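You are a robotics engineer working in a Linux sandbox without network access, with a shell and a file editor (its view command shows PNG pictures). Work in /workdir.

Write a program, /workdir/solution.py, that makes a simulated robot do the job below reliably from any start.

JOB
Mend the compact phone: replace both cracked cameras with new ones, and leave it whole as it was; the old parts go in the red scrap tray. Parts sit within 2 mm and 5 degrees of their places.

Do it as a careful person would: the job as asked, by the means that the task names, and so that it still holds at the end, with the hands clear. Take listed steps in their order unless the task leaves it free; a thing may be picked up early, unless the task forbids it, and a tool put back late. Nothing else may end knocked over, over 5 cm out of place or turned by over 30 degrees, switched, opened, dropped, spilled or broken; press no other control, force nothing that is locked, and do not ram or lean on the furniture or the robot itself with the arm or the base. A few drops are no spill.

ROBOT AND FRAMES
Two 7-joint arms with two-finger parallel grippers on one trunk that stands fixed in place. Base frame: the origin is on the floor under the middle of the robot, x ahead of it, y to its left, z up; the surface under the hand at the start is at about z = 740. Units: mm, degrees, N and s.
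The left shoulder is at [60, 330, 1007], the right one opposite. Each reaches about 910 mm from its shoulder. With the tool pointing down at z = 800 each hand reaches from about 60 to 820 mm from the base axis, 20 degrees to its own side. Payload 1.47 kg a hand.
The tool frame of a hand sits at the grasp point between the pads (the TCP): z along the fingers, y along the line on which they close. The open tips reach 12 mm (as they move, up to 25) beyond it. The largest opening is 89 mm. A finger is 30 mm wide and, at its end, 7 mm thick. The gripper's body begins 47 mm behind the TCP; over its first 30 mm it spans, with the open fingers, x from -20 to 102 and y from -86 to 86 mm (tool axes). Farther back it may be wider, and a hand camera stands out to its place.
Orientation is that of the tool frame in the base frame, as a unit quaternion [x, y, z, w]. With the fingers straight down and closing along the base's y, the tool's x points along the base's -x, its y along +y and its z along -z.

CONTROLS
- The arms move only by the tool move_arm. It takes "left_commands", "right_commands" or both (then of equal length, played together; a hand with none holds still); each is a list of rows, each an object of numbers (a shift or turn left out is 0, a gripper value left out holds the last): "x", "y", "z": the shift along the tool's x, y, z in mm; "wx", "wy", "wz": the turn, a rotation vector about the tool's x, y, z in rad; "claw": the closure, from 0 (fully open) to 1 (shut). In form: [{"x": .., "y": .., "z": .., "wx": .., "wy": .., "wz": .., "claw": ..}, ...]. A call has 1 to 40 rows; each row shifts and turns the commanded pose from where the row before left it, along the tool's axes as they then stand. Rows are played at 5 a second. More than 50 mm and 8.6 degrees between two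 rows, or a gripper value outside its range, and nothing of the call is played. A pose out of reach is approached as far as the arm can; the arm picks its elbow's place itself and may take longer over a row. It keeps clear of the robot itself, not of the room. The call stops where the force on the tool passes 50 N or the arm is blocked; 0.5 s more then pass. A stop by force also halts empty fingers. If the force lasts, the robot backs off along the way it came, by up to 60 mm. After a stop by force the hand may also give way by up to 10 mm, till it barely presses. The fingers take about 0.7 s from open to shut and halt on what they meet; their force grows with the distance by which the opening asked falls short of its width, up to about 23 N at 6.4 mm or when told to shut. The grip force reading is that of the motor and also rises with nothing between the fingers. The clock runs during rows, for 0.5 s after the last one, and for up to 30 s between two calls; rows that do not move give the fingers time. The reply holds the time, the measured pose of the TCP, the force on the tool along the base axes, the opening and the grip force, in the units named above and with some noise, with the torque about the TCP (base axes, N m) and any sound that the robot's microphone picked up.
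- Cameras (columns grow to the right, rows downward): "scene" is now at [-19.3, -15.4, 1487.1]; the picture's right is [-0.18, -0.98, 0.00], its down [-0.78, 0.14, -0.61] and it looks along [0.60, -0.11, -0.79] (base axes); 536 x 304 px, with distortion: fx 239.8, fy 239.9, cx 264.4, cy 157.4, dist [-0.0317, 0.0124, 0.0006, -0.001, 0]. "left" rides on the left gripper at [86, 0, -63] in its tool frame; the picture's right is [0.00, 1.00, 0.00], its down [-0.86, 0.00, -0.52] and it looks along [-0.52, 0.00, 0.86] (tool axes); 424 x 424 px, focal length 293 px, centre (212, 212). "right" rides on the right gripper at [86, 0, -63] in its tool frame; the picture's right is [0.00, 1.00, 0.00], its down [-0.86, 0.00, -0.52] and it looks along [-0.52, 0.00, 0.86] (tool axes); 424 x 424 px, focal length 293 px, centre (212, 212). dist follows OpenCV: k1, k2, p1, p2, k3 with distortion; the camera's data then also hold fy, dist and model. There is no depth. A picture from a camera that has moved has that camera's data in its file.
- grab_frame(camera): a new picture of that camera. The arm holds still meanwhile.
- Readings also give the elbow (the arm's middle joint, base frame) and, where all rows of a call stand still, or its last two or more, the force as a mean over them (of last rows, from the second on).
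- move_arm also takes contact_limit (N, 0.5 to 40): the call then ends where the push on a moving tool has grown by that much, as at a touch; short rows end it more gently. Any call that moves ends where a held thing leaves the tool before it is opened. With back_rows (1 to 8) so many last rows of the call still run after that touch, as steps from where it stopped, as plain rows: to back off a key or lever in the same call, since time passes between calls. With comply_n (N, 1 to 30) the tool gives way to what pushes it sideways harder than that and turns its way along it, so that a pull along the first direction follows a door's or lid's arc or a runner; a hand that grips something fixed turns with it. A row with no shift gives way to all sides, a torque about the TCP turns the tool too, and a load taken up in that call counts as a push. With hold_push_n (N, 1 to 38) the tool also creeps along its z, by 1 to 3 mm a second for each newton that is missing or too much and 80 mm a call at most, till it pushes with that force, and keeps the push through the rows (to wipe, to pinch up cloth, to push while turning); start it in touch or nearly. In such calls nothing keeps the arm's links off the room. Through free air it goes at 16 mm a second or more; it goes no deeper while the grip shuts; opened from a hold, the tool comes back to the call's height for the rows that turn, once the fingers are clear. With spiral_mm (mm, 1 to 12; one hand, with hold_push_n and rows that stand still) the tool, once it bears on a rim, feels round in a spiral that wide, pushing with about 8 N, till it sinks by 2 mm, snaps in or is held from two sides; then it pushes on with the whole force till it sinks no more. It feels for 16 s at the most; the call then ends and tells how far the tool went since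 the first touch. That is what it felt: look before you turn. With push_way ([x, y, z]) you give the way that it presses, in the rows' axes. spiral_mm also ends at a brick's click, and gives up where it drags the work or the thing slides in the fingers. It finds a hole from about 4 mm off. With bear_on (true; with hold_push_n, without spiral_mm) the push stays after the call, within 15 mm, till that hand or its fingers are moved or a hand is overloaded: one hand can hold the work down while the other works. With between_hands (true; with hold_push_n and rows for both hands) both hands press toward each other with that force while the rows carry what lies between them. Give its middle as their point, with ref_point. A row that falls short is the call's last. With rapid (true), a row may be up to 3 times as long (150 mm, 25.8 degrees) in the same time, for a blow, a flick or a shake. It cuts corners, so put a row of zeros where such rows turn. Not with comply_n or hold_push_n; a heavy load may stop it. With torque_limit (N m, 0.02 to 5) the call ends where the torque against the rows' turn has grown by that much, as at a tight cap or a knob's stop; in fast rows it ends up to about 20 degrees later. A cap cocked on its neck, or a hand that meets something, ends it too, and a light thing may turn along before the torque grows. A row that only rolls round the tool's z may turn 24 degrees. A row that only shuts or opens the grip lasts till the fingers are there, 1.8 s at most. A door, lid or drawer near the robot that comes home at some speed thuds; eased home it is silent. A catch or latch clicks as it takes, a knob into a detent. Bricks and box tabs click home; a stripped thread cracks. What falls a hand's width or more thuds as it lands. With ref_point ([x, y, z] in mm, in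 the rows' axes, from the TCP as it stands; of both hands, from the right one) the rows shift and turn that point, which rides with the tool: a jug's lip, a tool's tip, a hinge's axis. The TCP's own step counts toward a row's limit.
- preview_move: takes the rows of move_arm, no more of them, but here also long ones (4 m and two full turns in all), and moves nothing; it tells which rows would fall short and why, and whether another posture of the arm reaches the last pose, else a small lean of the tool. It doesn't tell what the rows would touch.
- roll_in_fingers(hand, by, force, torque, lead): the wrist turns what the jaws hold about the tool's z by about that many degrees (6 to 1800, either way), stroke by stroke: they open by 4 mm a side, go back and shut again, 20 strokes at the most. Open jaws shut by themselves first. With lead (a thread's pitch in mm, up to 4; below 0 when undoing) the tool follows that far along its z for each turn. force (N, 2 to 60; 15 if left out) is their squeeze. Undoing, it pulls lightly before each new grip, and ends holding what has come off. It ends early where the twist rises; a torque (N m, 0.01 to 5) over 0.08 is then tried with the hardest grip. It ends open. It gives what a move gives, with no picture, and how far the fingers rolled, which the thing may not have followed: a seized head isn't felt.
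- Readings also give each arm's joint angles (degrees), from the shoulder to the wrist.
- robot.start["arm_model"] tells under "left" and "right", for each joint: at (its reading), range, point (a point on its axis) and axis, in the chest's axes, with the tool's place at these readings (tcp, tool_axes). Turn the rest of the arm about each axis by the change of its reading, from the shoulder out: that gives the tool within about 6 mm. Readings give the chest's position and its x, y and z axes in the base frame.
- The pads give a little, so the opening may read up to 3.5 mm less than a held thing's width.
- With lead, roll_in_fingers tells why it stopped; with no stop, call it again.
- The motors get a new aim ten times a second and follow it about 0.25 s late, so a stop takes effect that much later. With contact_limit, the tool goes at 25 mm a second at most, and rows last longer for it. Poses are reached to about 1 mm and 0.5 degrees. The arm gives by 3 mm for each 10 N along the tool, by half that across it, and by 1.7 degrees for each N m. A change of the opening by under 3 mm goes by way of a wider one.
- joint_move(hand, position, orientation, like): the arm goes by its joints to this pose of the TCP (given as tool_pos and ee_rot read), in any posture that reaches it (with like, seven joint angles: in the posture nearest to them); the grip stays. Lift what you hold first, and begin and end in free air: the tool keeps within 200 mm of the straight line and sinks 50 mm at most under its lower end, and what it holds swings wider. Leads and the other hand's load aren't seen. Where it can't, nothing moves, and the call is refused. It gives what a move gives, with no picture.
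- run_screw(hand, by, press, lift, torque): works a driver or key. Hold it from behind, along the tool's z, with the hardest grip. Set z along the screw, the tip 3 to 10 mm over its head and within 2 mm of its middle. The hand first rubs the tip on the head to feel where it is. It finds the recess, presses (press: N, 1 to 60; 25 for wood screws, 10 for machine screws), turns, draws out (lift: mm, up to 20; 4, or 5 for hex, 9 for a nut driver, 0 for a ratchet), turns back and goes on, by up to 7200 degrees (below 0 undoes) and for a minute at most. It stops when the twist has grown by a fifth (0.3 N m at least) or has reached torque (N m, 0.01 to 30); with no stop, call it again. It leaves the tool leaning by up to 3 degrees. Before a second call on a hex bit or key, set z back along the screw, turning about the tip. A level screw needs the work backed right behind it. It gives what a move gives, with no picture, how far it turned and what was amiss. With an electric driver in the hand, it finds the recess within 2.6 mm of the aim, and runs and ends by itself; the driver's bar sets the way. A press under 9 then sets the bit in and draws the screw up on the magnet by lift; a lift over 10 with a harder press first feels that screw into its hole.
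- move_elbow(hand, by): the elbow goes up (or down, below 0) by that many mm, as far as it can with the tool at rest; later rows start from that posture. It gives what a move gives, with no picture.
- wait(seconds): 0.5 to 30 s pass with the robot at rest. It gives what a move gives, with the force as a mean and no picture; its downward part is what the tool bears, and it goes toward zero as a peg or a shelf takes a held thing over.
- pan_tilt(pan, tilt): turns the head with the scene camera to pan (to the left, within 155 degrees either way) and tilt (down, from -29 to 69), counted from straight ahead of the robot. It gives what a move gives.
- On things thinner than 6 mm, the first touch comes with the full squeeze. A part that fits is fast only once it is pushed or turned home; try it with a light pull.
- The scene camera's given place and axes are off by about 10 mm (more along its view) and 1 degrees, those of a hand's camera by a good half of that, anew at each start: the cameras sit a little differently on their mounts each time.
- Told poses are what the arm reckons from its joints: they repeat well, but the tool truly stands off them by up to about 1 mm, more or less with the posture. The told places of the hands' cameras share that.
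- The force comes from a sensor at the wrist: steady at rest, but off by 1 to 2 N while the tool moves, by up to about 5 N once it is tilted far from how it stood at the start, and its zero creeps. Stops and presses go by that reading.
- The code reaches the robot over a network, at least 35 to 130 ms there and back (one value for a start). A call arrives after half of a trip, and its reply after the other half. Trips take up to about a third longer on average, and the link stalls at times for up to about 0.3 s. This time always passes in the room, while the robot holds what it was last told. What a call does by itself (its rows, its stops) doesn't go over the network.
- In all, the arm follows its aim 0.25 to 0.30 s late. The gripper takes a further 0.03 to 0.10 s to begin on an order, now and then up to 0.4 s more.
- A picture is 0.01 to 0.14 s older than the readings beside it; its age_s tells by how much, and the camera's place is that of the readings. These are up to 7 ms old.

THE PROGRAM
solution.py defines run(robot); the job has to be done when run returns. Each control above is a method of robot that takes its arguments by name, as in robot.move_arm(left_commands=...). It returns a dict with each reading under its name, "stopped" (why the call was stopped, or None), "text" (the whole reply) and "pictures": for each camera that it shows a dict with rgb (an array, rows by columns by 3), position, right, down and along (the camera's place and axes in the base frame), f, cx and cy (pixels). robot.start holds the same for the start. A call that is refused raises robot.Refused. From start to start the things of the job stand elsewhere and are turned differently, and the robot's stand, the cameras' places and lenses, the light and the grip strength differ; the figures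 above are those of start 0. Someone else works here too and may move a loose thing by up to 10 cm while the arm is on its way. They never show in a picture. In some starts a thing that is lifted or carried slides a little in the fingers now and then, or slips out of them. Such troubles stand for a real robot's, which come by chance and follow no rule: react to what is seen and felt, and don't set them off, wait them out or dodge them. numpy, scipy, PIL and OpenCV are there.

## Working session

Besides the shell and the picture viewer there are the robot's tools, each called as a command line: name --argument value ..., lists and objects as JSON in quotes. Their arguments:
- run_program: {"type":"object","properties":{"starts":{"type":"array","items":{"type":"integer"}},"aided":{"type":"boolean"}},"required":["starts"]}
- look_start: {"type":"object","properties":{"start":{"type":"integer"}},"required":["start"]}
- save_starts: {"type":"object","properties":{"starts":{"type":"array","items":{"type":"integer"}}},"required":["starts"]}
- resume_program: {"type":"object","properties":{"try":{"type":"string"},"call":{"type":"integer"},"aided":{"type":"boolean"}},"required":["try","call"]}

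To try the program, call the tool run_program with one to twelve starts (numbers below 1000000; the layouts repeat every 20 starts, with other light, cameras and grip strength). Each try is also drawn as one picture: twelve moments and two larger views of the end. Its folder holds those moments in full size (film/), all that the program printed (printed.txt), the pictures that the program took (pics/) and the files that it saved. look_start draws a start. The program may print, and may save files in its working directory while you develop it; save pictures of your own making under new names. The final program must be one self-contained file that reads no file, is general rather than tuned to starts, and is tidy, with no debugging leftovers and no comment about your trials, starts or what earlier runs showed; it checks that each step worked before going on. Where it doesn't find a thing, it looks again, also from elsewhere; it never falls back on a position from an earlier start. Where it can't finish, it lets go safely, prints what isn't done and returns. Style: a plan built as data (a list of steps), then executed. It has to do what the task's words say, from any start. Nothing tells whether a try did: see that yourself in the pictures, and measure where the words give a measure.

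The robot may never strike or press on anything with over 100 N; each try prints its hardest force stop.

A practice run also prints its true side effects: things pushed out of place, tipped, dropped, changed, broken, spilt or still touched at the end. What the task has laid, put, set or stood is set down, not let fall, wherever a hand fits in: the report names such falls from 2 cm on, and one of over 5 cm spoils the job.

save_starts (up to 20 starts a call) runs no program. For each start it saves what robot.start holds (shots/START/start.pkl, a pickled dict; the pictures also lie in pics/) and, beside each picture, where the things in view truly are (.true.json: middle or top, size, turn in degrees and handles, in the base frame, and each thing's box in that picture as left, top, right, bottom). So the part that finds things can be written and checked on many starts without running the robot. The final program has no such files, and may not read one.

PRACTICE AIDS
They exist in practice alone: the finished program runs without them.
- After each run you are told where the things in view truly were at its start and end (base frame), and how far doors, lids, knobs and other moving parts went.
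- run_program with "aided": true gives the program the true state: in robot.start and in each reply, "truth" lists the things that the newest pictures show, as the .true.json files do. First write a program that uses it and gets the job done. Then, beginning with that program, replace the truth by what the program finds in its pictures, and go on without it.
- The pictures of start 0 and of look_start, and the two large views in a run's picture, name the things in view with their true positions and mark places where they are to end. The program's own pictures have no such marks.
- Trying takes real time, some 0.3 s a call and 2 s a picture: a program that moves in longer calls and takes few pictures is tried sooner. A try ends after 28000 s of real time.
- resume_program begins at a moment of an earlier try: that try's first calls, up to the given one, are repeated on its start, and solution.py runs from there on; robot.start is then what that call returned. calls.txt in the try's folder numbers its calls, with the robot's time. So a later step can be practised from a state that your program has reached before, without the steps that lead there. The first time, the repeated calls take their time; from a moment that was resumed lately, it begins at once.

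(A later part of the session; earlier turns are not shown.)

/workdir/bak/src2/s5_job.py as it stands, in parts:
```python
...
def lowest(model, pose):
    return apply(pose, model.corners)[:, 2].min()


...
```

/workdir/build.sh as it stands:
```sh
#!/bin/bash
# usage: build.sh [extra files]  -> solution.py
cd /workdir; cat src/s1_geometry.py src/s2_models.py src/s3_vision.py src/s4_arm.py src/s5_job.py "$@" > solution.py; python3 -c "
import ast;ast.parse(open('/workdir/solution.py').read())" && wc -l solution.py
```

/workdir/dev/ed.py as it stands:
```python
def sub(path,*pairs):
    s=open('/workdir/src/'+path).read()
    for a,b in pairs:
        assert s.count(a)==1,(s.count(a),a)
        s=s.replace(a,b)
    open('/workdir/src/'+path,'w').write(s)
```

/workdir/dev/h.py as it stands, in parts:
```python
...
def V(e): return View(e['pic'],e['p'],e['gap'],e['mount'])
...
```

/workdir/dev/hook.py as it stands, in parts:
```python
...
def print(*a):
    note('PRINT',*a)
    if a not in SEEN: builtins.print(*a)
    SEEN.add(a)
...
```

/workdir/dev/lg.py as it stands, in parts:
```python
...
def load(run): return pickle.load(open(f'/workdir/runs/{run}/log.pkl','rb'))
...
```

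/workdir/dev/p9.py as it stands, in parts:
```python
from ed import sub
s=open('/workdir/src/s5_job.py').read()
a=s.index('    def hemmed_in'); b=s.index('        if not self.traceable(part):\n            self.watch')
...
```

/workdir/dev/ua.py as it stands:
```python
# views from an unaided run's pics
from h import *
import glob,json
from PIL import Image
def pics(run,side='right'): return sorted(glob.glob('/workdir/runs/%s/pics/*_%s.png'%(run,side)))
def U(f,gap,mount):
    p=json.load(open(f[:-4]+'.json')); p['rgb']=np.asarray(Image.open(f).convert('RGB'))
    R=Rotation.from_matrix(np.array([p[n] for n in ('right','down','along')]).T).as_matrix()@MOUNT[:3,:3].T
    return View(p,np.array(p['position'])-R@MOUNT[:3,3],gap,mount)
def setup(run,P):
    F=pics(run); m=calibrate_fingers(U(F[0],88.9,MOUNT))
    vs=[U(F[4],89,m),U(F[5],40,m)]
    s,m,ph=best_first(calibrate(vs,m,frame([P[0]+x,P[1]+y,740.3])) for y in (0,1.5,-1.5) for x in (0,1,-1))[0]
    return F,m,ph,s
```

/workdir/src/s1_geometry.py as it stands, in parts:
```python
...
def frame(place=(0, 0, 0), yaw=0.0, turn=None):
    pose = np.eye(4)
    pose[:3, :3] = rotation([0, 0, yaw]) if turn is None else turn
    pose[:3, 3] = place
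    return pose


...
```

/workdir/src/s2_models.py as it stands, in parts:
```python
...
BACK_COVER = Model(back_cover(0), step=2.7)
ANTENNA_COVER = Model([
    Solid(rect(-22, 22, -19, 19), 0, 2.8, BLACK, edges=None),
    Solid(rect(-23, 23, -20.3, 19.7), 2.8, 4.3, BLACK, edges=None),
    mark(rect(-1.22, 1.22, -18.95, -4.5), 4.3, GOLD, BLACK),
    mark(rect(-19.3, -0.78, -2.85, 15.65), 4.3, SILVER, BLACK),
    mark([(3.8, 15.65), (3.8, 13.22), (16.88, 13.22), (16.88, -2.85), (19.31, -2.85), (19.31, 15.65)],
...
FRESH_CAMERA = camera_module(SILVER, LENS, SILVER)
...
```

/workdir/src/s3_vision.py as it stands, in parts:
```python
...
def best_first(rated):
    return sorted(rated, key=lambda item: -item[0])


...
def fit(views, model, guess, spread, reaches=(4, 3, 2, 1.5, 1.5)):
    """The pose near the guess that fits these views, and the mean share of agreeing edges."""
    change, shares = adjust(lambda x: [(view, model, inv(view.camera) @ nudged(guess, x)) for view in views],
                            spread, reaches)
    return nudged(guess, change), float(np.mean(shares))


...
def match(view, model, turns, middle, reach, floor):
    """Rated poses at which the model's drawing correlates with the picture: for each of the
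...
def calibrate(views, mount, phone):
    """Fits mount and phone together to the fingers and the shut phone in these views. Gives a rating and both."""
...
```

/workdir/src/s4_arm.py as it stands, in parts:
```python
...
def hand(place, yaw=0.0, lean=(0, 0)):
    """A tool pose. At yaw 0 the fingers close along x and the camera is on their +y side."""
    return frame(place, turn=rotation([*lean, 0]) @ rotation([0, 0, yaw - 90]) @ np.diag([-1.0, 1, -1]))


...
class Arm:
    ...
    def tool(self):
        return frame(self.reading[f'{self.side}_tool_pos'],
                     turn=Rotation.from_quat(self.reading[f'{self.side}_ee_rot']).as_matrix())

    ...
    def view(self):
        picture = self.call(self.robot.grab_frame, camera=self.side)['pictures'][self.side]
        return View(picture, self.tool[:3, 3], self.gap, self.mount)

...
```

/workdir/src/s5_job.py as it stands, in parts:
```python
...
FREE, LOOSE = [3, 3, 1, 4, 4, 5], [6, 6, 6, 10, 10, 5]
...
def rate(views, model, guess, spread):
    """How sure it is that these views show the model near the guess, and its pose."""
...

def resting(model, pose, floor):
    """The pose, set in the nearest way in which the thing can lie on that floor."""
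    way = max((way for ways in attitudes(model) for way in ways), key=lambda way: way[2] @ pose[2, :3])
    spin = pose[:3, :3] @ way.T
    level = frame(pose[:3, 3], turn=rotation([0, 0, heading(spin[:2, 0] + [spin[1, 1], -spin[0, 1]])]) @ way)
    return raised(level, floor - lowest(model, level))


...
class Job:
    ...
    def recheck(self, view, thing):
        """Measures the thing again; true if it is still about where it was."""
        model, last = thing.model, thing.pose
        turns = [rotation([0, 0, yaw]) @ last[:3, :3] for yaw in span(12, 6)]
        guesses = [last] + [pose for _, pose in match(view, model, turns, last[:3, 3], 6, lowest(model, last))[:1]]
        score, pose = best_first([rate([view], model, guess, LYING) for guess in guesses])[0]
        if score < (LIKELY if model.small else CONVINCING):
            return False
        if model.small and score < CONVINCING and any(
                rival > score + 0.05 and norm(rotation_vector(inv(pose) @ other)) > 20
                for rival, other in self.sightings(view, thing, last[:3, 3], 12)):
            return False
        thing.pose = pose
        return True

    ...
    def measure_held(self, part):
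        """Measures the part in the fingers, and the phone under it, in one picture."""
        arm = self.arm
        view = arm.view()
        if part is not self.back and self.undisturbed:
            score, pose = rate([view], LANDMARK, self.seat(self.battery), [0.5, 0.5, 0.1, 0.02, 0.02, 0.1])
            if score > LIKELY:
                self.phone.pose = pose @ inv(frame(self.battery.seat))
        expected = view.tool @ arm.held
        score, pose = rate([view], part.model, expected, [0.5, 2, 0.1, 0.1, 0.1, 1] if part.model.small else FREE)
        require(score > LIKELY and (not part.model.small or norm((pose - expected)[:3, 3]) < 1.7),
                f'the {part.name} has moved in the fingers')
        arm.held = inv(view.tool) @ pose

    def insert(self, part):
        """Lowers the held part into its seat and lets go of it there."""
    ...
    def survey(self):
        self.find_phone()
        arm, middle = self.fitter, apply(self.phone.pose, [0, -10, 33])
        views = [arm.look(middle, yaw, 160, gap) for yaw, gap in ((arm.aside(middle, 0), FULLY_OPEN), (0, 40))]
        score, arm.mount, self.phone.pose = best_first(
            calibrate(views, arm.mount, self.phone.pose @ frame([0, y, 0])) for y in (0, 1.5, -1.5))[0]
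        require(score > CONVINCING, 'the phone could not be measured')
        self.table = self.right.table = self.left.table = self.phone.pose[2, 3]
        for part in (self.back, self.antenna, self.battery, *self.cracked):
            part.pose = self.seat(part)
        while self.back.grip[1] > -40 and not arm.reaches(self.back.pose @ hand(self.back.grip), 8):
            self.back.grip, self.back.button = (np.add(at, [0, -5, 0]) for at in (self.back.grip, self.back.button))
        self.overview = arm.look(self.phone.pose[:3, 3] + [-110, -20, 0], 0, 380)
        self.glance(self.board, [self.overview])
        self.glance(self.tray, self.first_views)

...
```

```bash
cd /workdir/dev; python3 - <<'E'
from ed import sub
sub('s5_job.py',
('''def resting(model, pose, floor):''','''def lengthwise(guess):
    """The guess and its neighbours along the part, since parallel edges can mislead a fit."""
    return [guess @ frame([0, y, 0]) for y in (0, 1.6, -1.6, 3.2, -3.2)]


def resting(model, pose, floor):'''),
('''        guesses = [last] + [pose for _, pose in match(view, model, turns, last[:3, 3], 6, lowest(model, last))[:1]]
''','''        guesses = [last] + [pose for _, pose in match(view, model, turns, last[:3, 3], 6, lowest(model, last))[:1]]
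        if model is BACK_COVER:
            guesses = [near for guess in guesses for near in lengthwise(guess)]
'''),
('''        expected = view.tool @ arm.held
        score, pose = rate([view], part.model, expected, [0.5, 2, 0.1, 0.1, 0.1, 1] if part.model.small else FREE)
''','''        expected, spread = view.tool @ arm.held, [0.5, 2, 0.1, 0.1, 0.1, 1] if part.model.small else FREE
        score, pose = best_first(rate([view], part.model, guess, spread) for guess in lengthwise(expected))[0]
'''),
('''        score, arm.mount, self.phone.pose = best_first(
            calibrate(views, arm.mount, self.phone.pose @ frame([0, y, 0])) for y in (0, 1.5, -1.5))[0]
''','''        fits = [calibrate(views, arm.mount, guess) for guess in lengthwise(self.phone.pose)]
        score, arm.mount, self.phone.pose = best_first(fits)[0]
'''))
E
cat > /tmp/a.py <<'E'
import sys; sys.path.insert(0,'/workdir/dev')
from ua import *
import pickle
D={'camera':[],'antenna':[],'back':[]}
for run in sorted(glob.glob('/workdir/runs/04[1234]_*')):
    L=pickle.load(open(run+'/log.pkl','rb'))
    for e in L:
        ph=e['things']['phone0']
        if ph is None or abs(e['p'][0]-ph[0,3])>20 or abs(e['p'][1]-ph[1,3])>70 or e['p'][2]>803: continue
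        g=e['gap']
        k='camera' if 12<g<14 else 'antenna' if 45<g<47 else 'back' if 59<g<61 else None
        if not k: continue
        model={'camera':FRESH_CAMERA,'antenna':ANTENNA_COVER,'back':BACK_COVER}[k]
        G=hand({'camera':(0,0,26),'antenna':(0,0,24.3),'back':(0,e['p'][1]-ph[1,3],22.9)}[k]); v=V(e)
        r=[rate([v],model,x,[0.5, 2, 0.1, 0.1, 0.1, 1] if k=='camera' else FREE) for x in lengthwise(v.tool@inv(G))]
        b=best_first(r)[0]
        D[k].append((round(float(norm((b[1]-r[0][1])[:3,3])),2),round(float(r[0][0]),2),round(float(b[0]),2),run[-12:],e['tag']))
for k in D: print(k,len(D[k]),sorted(D[k])[::-1][:7])
E
python3 /tmp/a.py
```

```text
camera 84 [(1.3, 0.48, 0.63, '041_start216', 'v36'), (0.88, 0.51, 0.62, '042_start251', 'v42'), (0.19, 0.62, 0.62, '041_start213', 'v42'), (0.17, 0.59, 0.59, '042_start240', 'v36'), (0.1, 0.56, 0.57, '041_start212', 'v36'), (0.07, 0.63, 0.64, '044_start283', 'v42'), (0.07, 0.59, 0.59, '043_start253', 'v42')]
antenna 43 [(0.05, 0.94, 0.94, '043_start253', 'v48'), (0.03, 0.97, 0.97, '042_start248', 'v48'), (0.03, 0.95, 0.95, '043_start254', 'v47'), (0.03, 0.93, 0.93, '042_start246', 'v48'), (0.03, 0.89, 0.89, '042_start243', 'v48'), (0.03, 0.85, 0.85, '042_start245', 'v48'), (0.02, 0.98, 0.98, '043_start262', 'v48')]
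back 42 [(0.0, 0.94, 0.94, '042_start243', 'v53'), (0.0, 0.92, 0.92, '043_start265', 'v54'), (0.0, 0.91, 0.91, '044_start283', 'v60'), (0.0, 0.91, 0.91, '044_start264', 'v67'), (0.0, 0.91, 0.91, '043_start268', 'v54'), (0.0, 0.91, 0.91, '042_start246', 'v54'), (0.0, 0.9, 0.9, '044_start260', 'v65')]
```

```bash
cd /workdir; grep -A7 -m1 'insert new camera' runs/041_start216/trace.txt | cut -c1-170; grep -A7 'insert new camera' runs/042_start251/trace.txt | tail -8 | cut -c1-170; grep -hE -A3 'insert new camera' runs/04[1234]_*/trace.txt | grep -oE 'held \[[^]]*\]' | tr -d '[],' | awk '{print $3}' | sort -n | awk '{a[NR]=$1} END{print NR, a[1],a[2],a[3],a[4],a[int(NR/2)],a[NR-2],a[NR-1],a[NR]}'; grep -c 'lay_down' runs/04[123]_*/trace.txt | awk -F: '$2>2'; awk 'length>120 {print FILENAME": "FNR": "length}' src/*.py
```

```text
  176  insert new camera
  180      * fresh camera (693.0, -98.0, 778.0) -90.0 3
  180   measure_held -> [0.81, 0.66] 0.81 held [0.1, -1.42, 0.7] rot [-0.   0.   0.6] phone T(679.6 -50.5 739.5 y-0.0 t0.0)
  184   feel_down -> 2.97 xy [ 0.3 -0.2] F [0.2, -0.2, 0.5] gap 13.3
  184   set_gap -> 19.2 F [0.2, -0.1, 0.5]
  187     * fresh camera (693.0, -97.0, 772.0) -91.0 0
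  187  recheck -> new camera v37 True 0.78 T(692.6 -103.4 765.8 y-0.6 t0.0) seat [ 0.1 -0.1  0.5] y-0.6 mis 0.33
  187  press new camera
  220  insert new camera
  224      * fresh camera (617.0, -97.0, 778.0) -90.0 1
  224   measure_held -> [0.91, 0.62] 0.91 held [-0.07, -1.06, -0.19] rot [-0.   0.  -0.1] phone T(630.2 -50.3 740.2 y0.0 t0.0)
  228   feel_down -> 1.72 xy [-0.2  0.1] F [0.0, -0.2, 0.4] gap 13.3
  229   set_gap -> 19.0 F [-0.3, 0.0, 0.3]
  231     * fresh camera (617.0, -97.0, 772.0) -90.0 0
  231  recheck -> new camera v43 True 0.74 T(617.5 -103.4 766.4 y0.2 t0.0) seat [ 0.3 -0.4  0.5] y0.2 mis 0.55
  231  press new camera
84 -1.42 -1.33 -1.31 -1.28 -0.46 0.59 0.9 0.93
runs/041_start230/trace.txt:3
runs/042_start242/trace.txt:3
runs/042_start250/trace.txt:3
runs/043_start270/trace.txt:3
```

```bash
cd /workdir; ./build.sh; grep -c 'development only' solution.py; cp solution.py bak/final_047.py
```

```text
1354 solution.py
0
```

run_program --starts '[310,311,312,313,314,315,316,317,318,319]'

```text
start 310: the program ran to its end; ended at 400 s after 285 calls; force stops 0; side effects: none; picture: runs/047_start310/film.png
truly, at the start (base frame, mm): fresh camera middle [574.0, -154.0, 755.0], turned -67.0 degrees; fresh camera middle [620.0, -134.0, 755.0], turned -67.0 degrees; back cover middle [680.0, 0.0, 771.0], turned -90.0 degrees; mend scrap top [730.0, 235.0, 744.0], turned -90.0 degrees; spares board middle [599.0, -148.0, 745.0], turned -67.0 degrees; red scrap tray middle [730.0, 235.0, 750.0], turned -90.0 degrees
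truly, at the end (base frame, mm): antenna cover middle [680.0, -41.0, 770.0], turned -90.0 degrees; back cover middle [680.0, 0.0, 771.0], turned -90.0 degrees; cracked camera middle [703.0, 213.0, 748.0], turned -139.0 degrees; cracked camera middle [701.0, 264.0, 748.0], turned -90.0 degrees; mend scrap top [730.0, 235.0, 744.0], turned -90.0 degrees; front cover middle [588.0, 510.0, 749.0], turned -90.0 degrees
The phone is mended.

start 311: the program ran to its end; ended at 322 s after 261 calls; force stops 0; side effects: none; picture: runs/047_start311/film.png
truly, at the start (base frame, mm): fresh camera middle [544.0, -304.0, 755.0], turned -74.0 degrees; fresh camera middle [593.0, -290.0, 755.0], turned -74.0 degrees; back cover middle [630.0, -50.0, 771.0], turned -90.0 degrees; mend scrap top [680.0, 185.0, 744.0], turned -90.0 degrees; spares board middle [570.0, -302.0, 745.0], turned -74.0 degrees
truly, at the end (base frame, mm): back cover middle [630.0, -50.0, 771.0], turned -90.0 degrees; mend scrap top [680.0, 185.0, 744.0], turned -90.0 degrees; front cover middle [538.0, 460.0, 749.0], turned -90.0 degrees; spares board middle [570.0, -302.0, 745.0], turned -74.0 degrees; screen window middle [620.0, 428.0, 752.0], turned -90.0 degrees; number keypad middle [620.0, 496.0, 754.0], turned -90.0 degrees; fascia parts board middle [610.0, 460.0, 745.0], turned -90.0 degrees; back shell middle [525.0, 665.0, 745.0], turned -90.0 degrees
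The phone is mended.

start 312: the program ran to its end; ended at 337 s after 261 calls; force stops 0; side effects: none; picture: runs/047_start312/film.png
truly, at the start (base frame, mm): fresh camera middle [486.0, -322.0, 755.0], turned -81.0 degrees; fresh camera middle [536.0, -315.0, 755.0], turned -81.0 degrees; back cover middle [580.0, -100.0, 771.0], turned -90.0 degrees; cracked camera middle [567.0, -147.0, 771.0], turned -90.0 degrees; cracked camera middle [593.0, -147.0, 771.0], turned -90.0 degrees; mend scrap top [630.0, 135.0, 744.0], turned -90.0 degrees; spares board middle [512.0, -323.0, 745.0], turned -81.0 degrees; red scrap tray middle [630.0, 135.0, 750.0], turned -90.0 degrees; screen window middle [570.0, 378.0, 752.0], turned -90.0 degrees; front cover middle [488.0, 410.0, 749.0], turned -90.0 degrees; call keypad middle [645.0, 368.0, 754.0], turned -90.0 degrees
truly, at the end (base frame, mm): back cover middle [580.0, -100.0, 771.0], turned -90.0 degrees; cracked camera middle [600.0, 117.0, 748.0], turned -91.0 degrees; cracked camera middle [603.0, 150.0, 748.0], turned -139.0 degrees; mend scrap top [630.0, 135.0, 744.0], turned -90.0 degrees; front cover middle [488.0, 410.0, 749.0], turned -90.0 degrees; spares board middle [512.0, -323.0, 745.0], turned -81.0 degrees; number keypad middle [570.0, 446.0, 754.0], turned -90.0 degrees; screen window middle [570.0, 378.0, 752.0], turned -90.0 degrees; fascia parts board middle [560.0, 410.0, 745.0], turned -90.0 degrees; back shell middle [475.0, 615.0, 745.0], turned -90.0 degrees; small screen middle [645.0, 438.0, 753.0], turned -90.0 degrees; call keypad middle [645.0, 368.0, 754.0], turned -90.0 degrees
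The phone is mended.

start 313: the program ran to its end; ended at 342 s after 263 calls; force stops 0; side effects: none; picture: runs/047_start313/film.png
truly, at the start (base frame, mm): fresh camera middle [461.0, -170.0, 755.0], turned -57.0 degrees; fresh camera middle [503.0, -143.0, 755.0], turned -57.0 degrees; back cover middle [580.0, -50.0, 771.0], turned -90.0 degrees; mend scrap top [630.0, 185.0, 744.0], turned -90.0 degrees; spares board middle [485.0, -161.0, 745.0], turned -57.0 degrees; compact phone leaflet middle [823.0, -181.0, 873.0], turned -83.0 degrees; red scrap tray middle [630.0, 185.0, 750.0], turned -90.0 degrees; screen window middle [570.0, 428.0, 752.0], turned -90.0 degrees; front cover middle [488.0, 460.0, 749.0], turned -90.0 degrees
truly, at the end (base frame, mm): fresh camera middle [567.0, -97.0, 771.0], turned -90.0 degrees; back cover middle [580.0, -50.0, 771.0], turned -90.0 degrees; mend scrap top [630.0, 185.0, 744.0], turned -90.0 degrees; front cover middle [488.0, 460.0, 749.0], turned -90.0 degrees; screen window middle [570.0, 428.0, 752.0], turned -90.0 degrees; number keypad middle [570.0, 496.0, 754.0], turned -90.0 degrees; fascia parts board middle [560.0, 460.0, 745.0], turned -90.0 degrees; back shell middle [475.0, 665.0, 745.0], turned -90.0 degrees; call keypad middle [645.0, 418.0, 754.0], turned -90.0 degrees; small screen middle [645.0, 488.0, 753.0], turned -90.0 degrees; spares board middle [485.0, -161.0, 745.0], turned -57.0 degrees
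The phone is mended.

start 314: the program ran to its end; ended at 333 s after 262 calls; force stops 0; side effects: none; picture: runs/047_start314/film.png
truly, at the start (base frame, mm): fresh camera middle [611.0, -339.0, 755.0], turned -83.0 degrees; fresh camera middle [660.0, -332.0, 755.0], turned -83.0 degrees; back cover middle [580.0, -150.0, 771.0], turned -90.0 degrees; mend scrap top [630.0, 85.0, 744.0], turned -90.0 degrees; red scrap tray middle [630.0, 85.0, 750.0], turned -90.0 degrees; spares board middle [636.0, -340.0, 745.0], turned -83.0 degrees; screen window middle [570.0, 328.0, 752.0], turned -90.0 degrees; front cover middle [488.0, 360.0, 749.0], turned -90.0 degrees; call keypad middle [645.0, 318.0, 754.0], turned -90.0 degrees
truly, at the end (base frame, mm): back cover middle [580.0, -150.0, 771.0], turned -90.0 degrees; mend scrap top [630.0, 85.0, 744.0], turned -90.0 degrees; front cover middle [488.0, 360.0, 749.0], turned -90.0 degrees; back shell middle [475.0, 565.0, 745.0], turned -90.0 degrees; number keypad middle [570.0, 396.0, 754.0], turned -90.0 degrees; fascia parts board middle [560.0, 360.0, 745.0], turned -90.0 degrees; screen window middle [570.0, 328.0, 752.0], turned -90.0 degrees; small screen middle [645.0, 388.0, 753.0], turned -90.0 degrees; spares board middle [636.0, -340.0, 745.0], turned -83.0 degrees; call keypad middle [645.0, 318.0, 754.0], turned -90.0 degrees
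The phone is mended.

start 315: the program ran to its end; ended at 350 s after 263 calls; force stops 0; side effects: none; picture: runs/047_start315/film.png
truly, at the start (base frame, mm): fresh camera middle [623.0, -372.0, 755.0], turned -106.0 degrees; fresh camera middle [671.0, -385.0, 755.0], turned -106.0 degrees; back cover middle [630.0, -150.0, 771.0], turned -90.0 degrees; cracked camera middle [617.0, -197.0, 771.0], turned -90.0 degrees; mend scrap top [680.0, 85.0, 744.0], turned -90.0 degrees; red scrap tray middle [680.0, 85.0, 750.0], turned -90.0 degrees; spares board middle [646.0, -383.0, 745.0], turned -106.0 degrees; screen window middle [620.0, 328.0, 752.0], turned -90.0 degrees
truly, at the end (base frame, mm): back cover middle [630.0, -150.0, 771.0], turned -90.0 degrees; cracked camera middle [650.0, 66.0, 748.0], turned -90.0 degrees; mend scrap top [680.0, 85.0, 744.0], turned -90.0 degrees; front cover middle [538.0, 360.0, 749.0], turned -90.0 degrees; back shell middle [525.0, 565.0, 745.0], turned -90.0 degrees; number keypad middle [620.0, 396.0, 754.0], turned -90.0 degrees; fascia parts board middle [610.0, 360.0, 745.0], turned -90.0 degrees; screen window middle [620.0, 328.0, 752.0], turned -90.0 degrees; spares board middle [646.0, -383.0, 745.0], turned -106.0 degrees
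The phone is mended.

start 316: the program ran to its end; ended at 310 s after 249 calls; force stops 0; side effects: none; picture: runs/047_start316/film.png
truly, at the start (base frame, mm): fresh camera middle [604.0, -234.0, 755.0], turned -73.0 degrees; fresh camera middle [652.0, -219.0, 755.0], turned -73.0 degrees; back cover middle [680.0, -50.0, 771.0], turned -90.0 degrees; mend scrap top [730.0, 185.0, 744.0], turned -90.0 degrees; spares board middle [630.0, -231.0, 745.0], turned -73.0 degrees; red scrap tray middle [730.0, 185.0, 750.0], turned -90.0 degrees
truly, at the end (base frame, mm): back cover middle [680.0, -50.0, 771.0], turned -90.0 degrees; mend scrap top [730.0, 185.0, 744.0], turned -90.0 degrees; front cover middle [588.0, 460.0, 749.0], turned -90.0 degrees
The phone is mended.

start 317: the program ran to its end; ended at 324 s after 264 calls; force stops 0; side effects: none; picture: runs/047_start317/film.png
truly, at the start (base frame, mm): fresh camera middle [569.0, -188.0, 755.0], turned -59.0 degrees; fresh camera middle [612.0, -163.0, 755.0], turned -59.0 degrees; back cover middle [680.0, -50.0, 771.0], turned -90.0 degrees; mend scrap top [730.0, 185.0, 744.0], turned -90.0 degrees; spares board middle [593.0, -180.0, 745.0], turned -59.0 degrees; red scrap tray middle [730.0, 185.0, 750.0], turned -90.0 degrees
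truly, at the end (base frame, mm): fresh camera middle [693.0, -97.0, 771.0], turned -89.0 degrees; back cover middle [680.0, -50.0, 771.0], turned -90.0 degrees; mend scrap top [730.0, 185.0, 744.0], turned -90.0 degrees; front cover middle [588.0, 460.0, 749.0], turned -90.0 degrees
The phone is mended.

start 318: the program ran to its end; ended at 309 s after 251 calls; force stops 0; side effects: none; picture: runs/047_start318/film.png
truly, at the start (base frame, mm): fresh camera middle [601.0, -201.0, 755.0], turned -97.0 degrees; fresh camera middle [651.0, -207.0, 755.0], turned -97.0 degrees; back cover middle [580.0, -50.0, 771.0], turned -90.0 degrees; cracked camera middle [567.0, -97.0, 771.0], turned -90.0 degrees; cracked camera middle [593.0, -97.0, 771.0], turned -90.0 degrees; mend scrap top [630.0, 185.0, 744.0], turned -90.0 degrees; spares board middle [625.0, -209.0, 745.0], turned -97.0 degrees; red scrap tray middle [630.0, 185.0, 750.0], turned -90.0 degrees
truly, at the end (base frame, mm): fresh camera middle [567.0, -97.0, 771.0], turned -90.0 degrees; fresh camera middle [593.0, -97.0, 771.0], turned -90.0 degrees; back cover middle [580.0, -50.0, 771.0], turned -90.0 degrees; mend scrap top [630.0, 185.0, 744.0], turned -90.0 degrees; front cover middle [488.0, 460.0, 749.0], turned -90.0 degrees; screen window middle [570.0, 428.0, 752.0], turned -90.0 degrees; number keypad middle [570.0, 496.0, 754.0], turned -90.0 degrees; fascia parts board middle [560.0, 460.0, 745.0], turned -90.0 degrees; back shell middle [475.0, 665.0, 745.0], turned -90.0 degrees; call keypad middle [645.0, 418.0, 754.0], turned -90.0 degrees; small screen middle [645.0, 488.0, 753.0], turned -90.0 degrees
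The phone is mended.

start 319: the program ran to its end; ended at 465 s after 333 calls; force stops 0; side effects: none; picture: runs/047_start319/film.png
truly, at the start (base frame, mm): fresh camera middle [593.0, -282.0, 755.0], turned -57.0 degrees; fresh camera middle [635.0, -255.0, 755.0], turned -57.0 degrees; back cover middle [630.0, -100.0, 771.0], turned -90.0 degrees; mend scrap top [680.0, 135.0, 744.0], turned -90.0 degrees; red scrap tray middle [680.0, 135.0, 750.0], turned -90.0 degrees; spares board middle [617.0, -272.0, 745.0], turned -57.0 degrees; screen window middle [620.0, 378.0, 752.0], turned -90.0 degrees; front cover middle [538.0, 410.0, 749.0], turned -90.0 degrees
truly, at the end (base frame, mm): back cover middle [630.0, -100.0, 771.0], turned -90.0 degrees; mend scrap top [680.0, 135.0, 744.0], turned -90.0 degrees; front cover middle [538.0, 410.0, 749.0], turned -90.0 degrees; back shell middle [525.0, 615.0, 745.0], turned -90.0 degrees; number keypad middle [620.0, 446.0, 754.0], turned -90.0 degrees; screen window middle [620.0, 378.0, 752.0], turned -90.0 degrees; fascia parts board middle [610.0, 410.0, 745.0], turned -90.0 degrees
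scrap the second cracked camera: the cracked camera slipped out of the fingers
The phone is mended.
```

```bash
cd /workdir && cmp solution.py bak/final_047.py && ls runs | grep 047 && ls runs/047_start319 && ls runs/047_start319/pics | head -100 && cat runs/047_start319/printed.txt
```

```text
047_start310
047_start311
047_start312
047_start313
047_start314
047_start315
047_start316
047_start317
047_start318
047_start319
calls.txt
film
film.png
pics
printed.txt
solution.py
000_left.json
000_left.png
000_right.json
000_right.png
000_scene.json
000_scene.png
005_right.json
005_right.png
008_right.json
008_right.png
010_right.json
010_right.png
013_right.json
013_right.png
015_right.json
015_right.png
018_right.json
018_right.png
021_right.json
021_right.png
023_right.json
023_right.png
026_right.json
026_right.png
028_right.json
028_right.png
031_right.json
031_right.png
033_right.json
033_right.png
036_right.json
036_right.png
038_right.json
038_right.png
042_right.json
042_right.png
058_right.json
058_right.png
060_right.json
060_right.png
062_right.json
062_right.png
066_right.json
066_right.png
082_right.json
082_right.png
084_right.json
084_right.png
087_right.json
087_right.png
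089_right.json
089_right.png
091_right.json
091_right.png
095_right.json
095_right.png
105_right.json
105_right.png
113_right.json
113_right.png
115_right.json
115_right.png
118_right.json
118_right.png
120_right.json
120_right.png
123_right.json
123_right.png
134_right.json
134_right.png
136_right.json
136_right.png
138_right.json
138_right.png
140_right.json
140_right.png
143_right.json
143_right.png
145_right.json
145_right.png
148_right.json
148_right.png
151_right.json
151_right.png
154_right.json
154_right.png
156_right.json
156_right.png
158_right.json
158_right.png
161_right.json
161_right.png
163_right.json
163_right.png
166_right.json
166_right.png
169_right.json
169_right.png
171_right.json
171_right.png
scrap the second cracked camera: the cracked camera slipped out of the fingers
The phone is mended.
```

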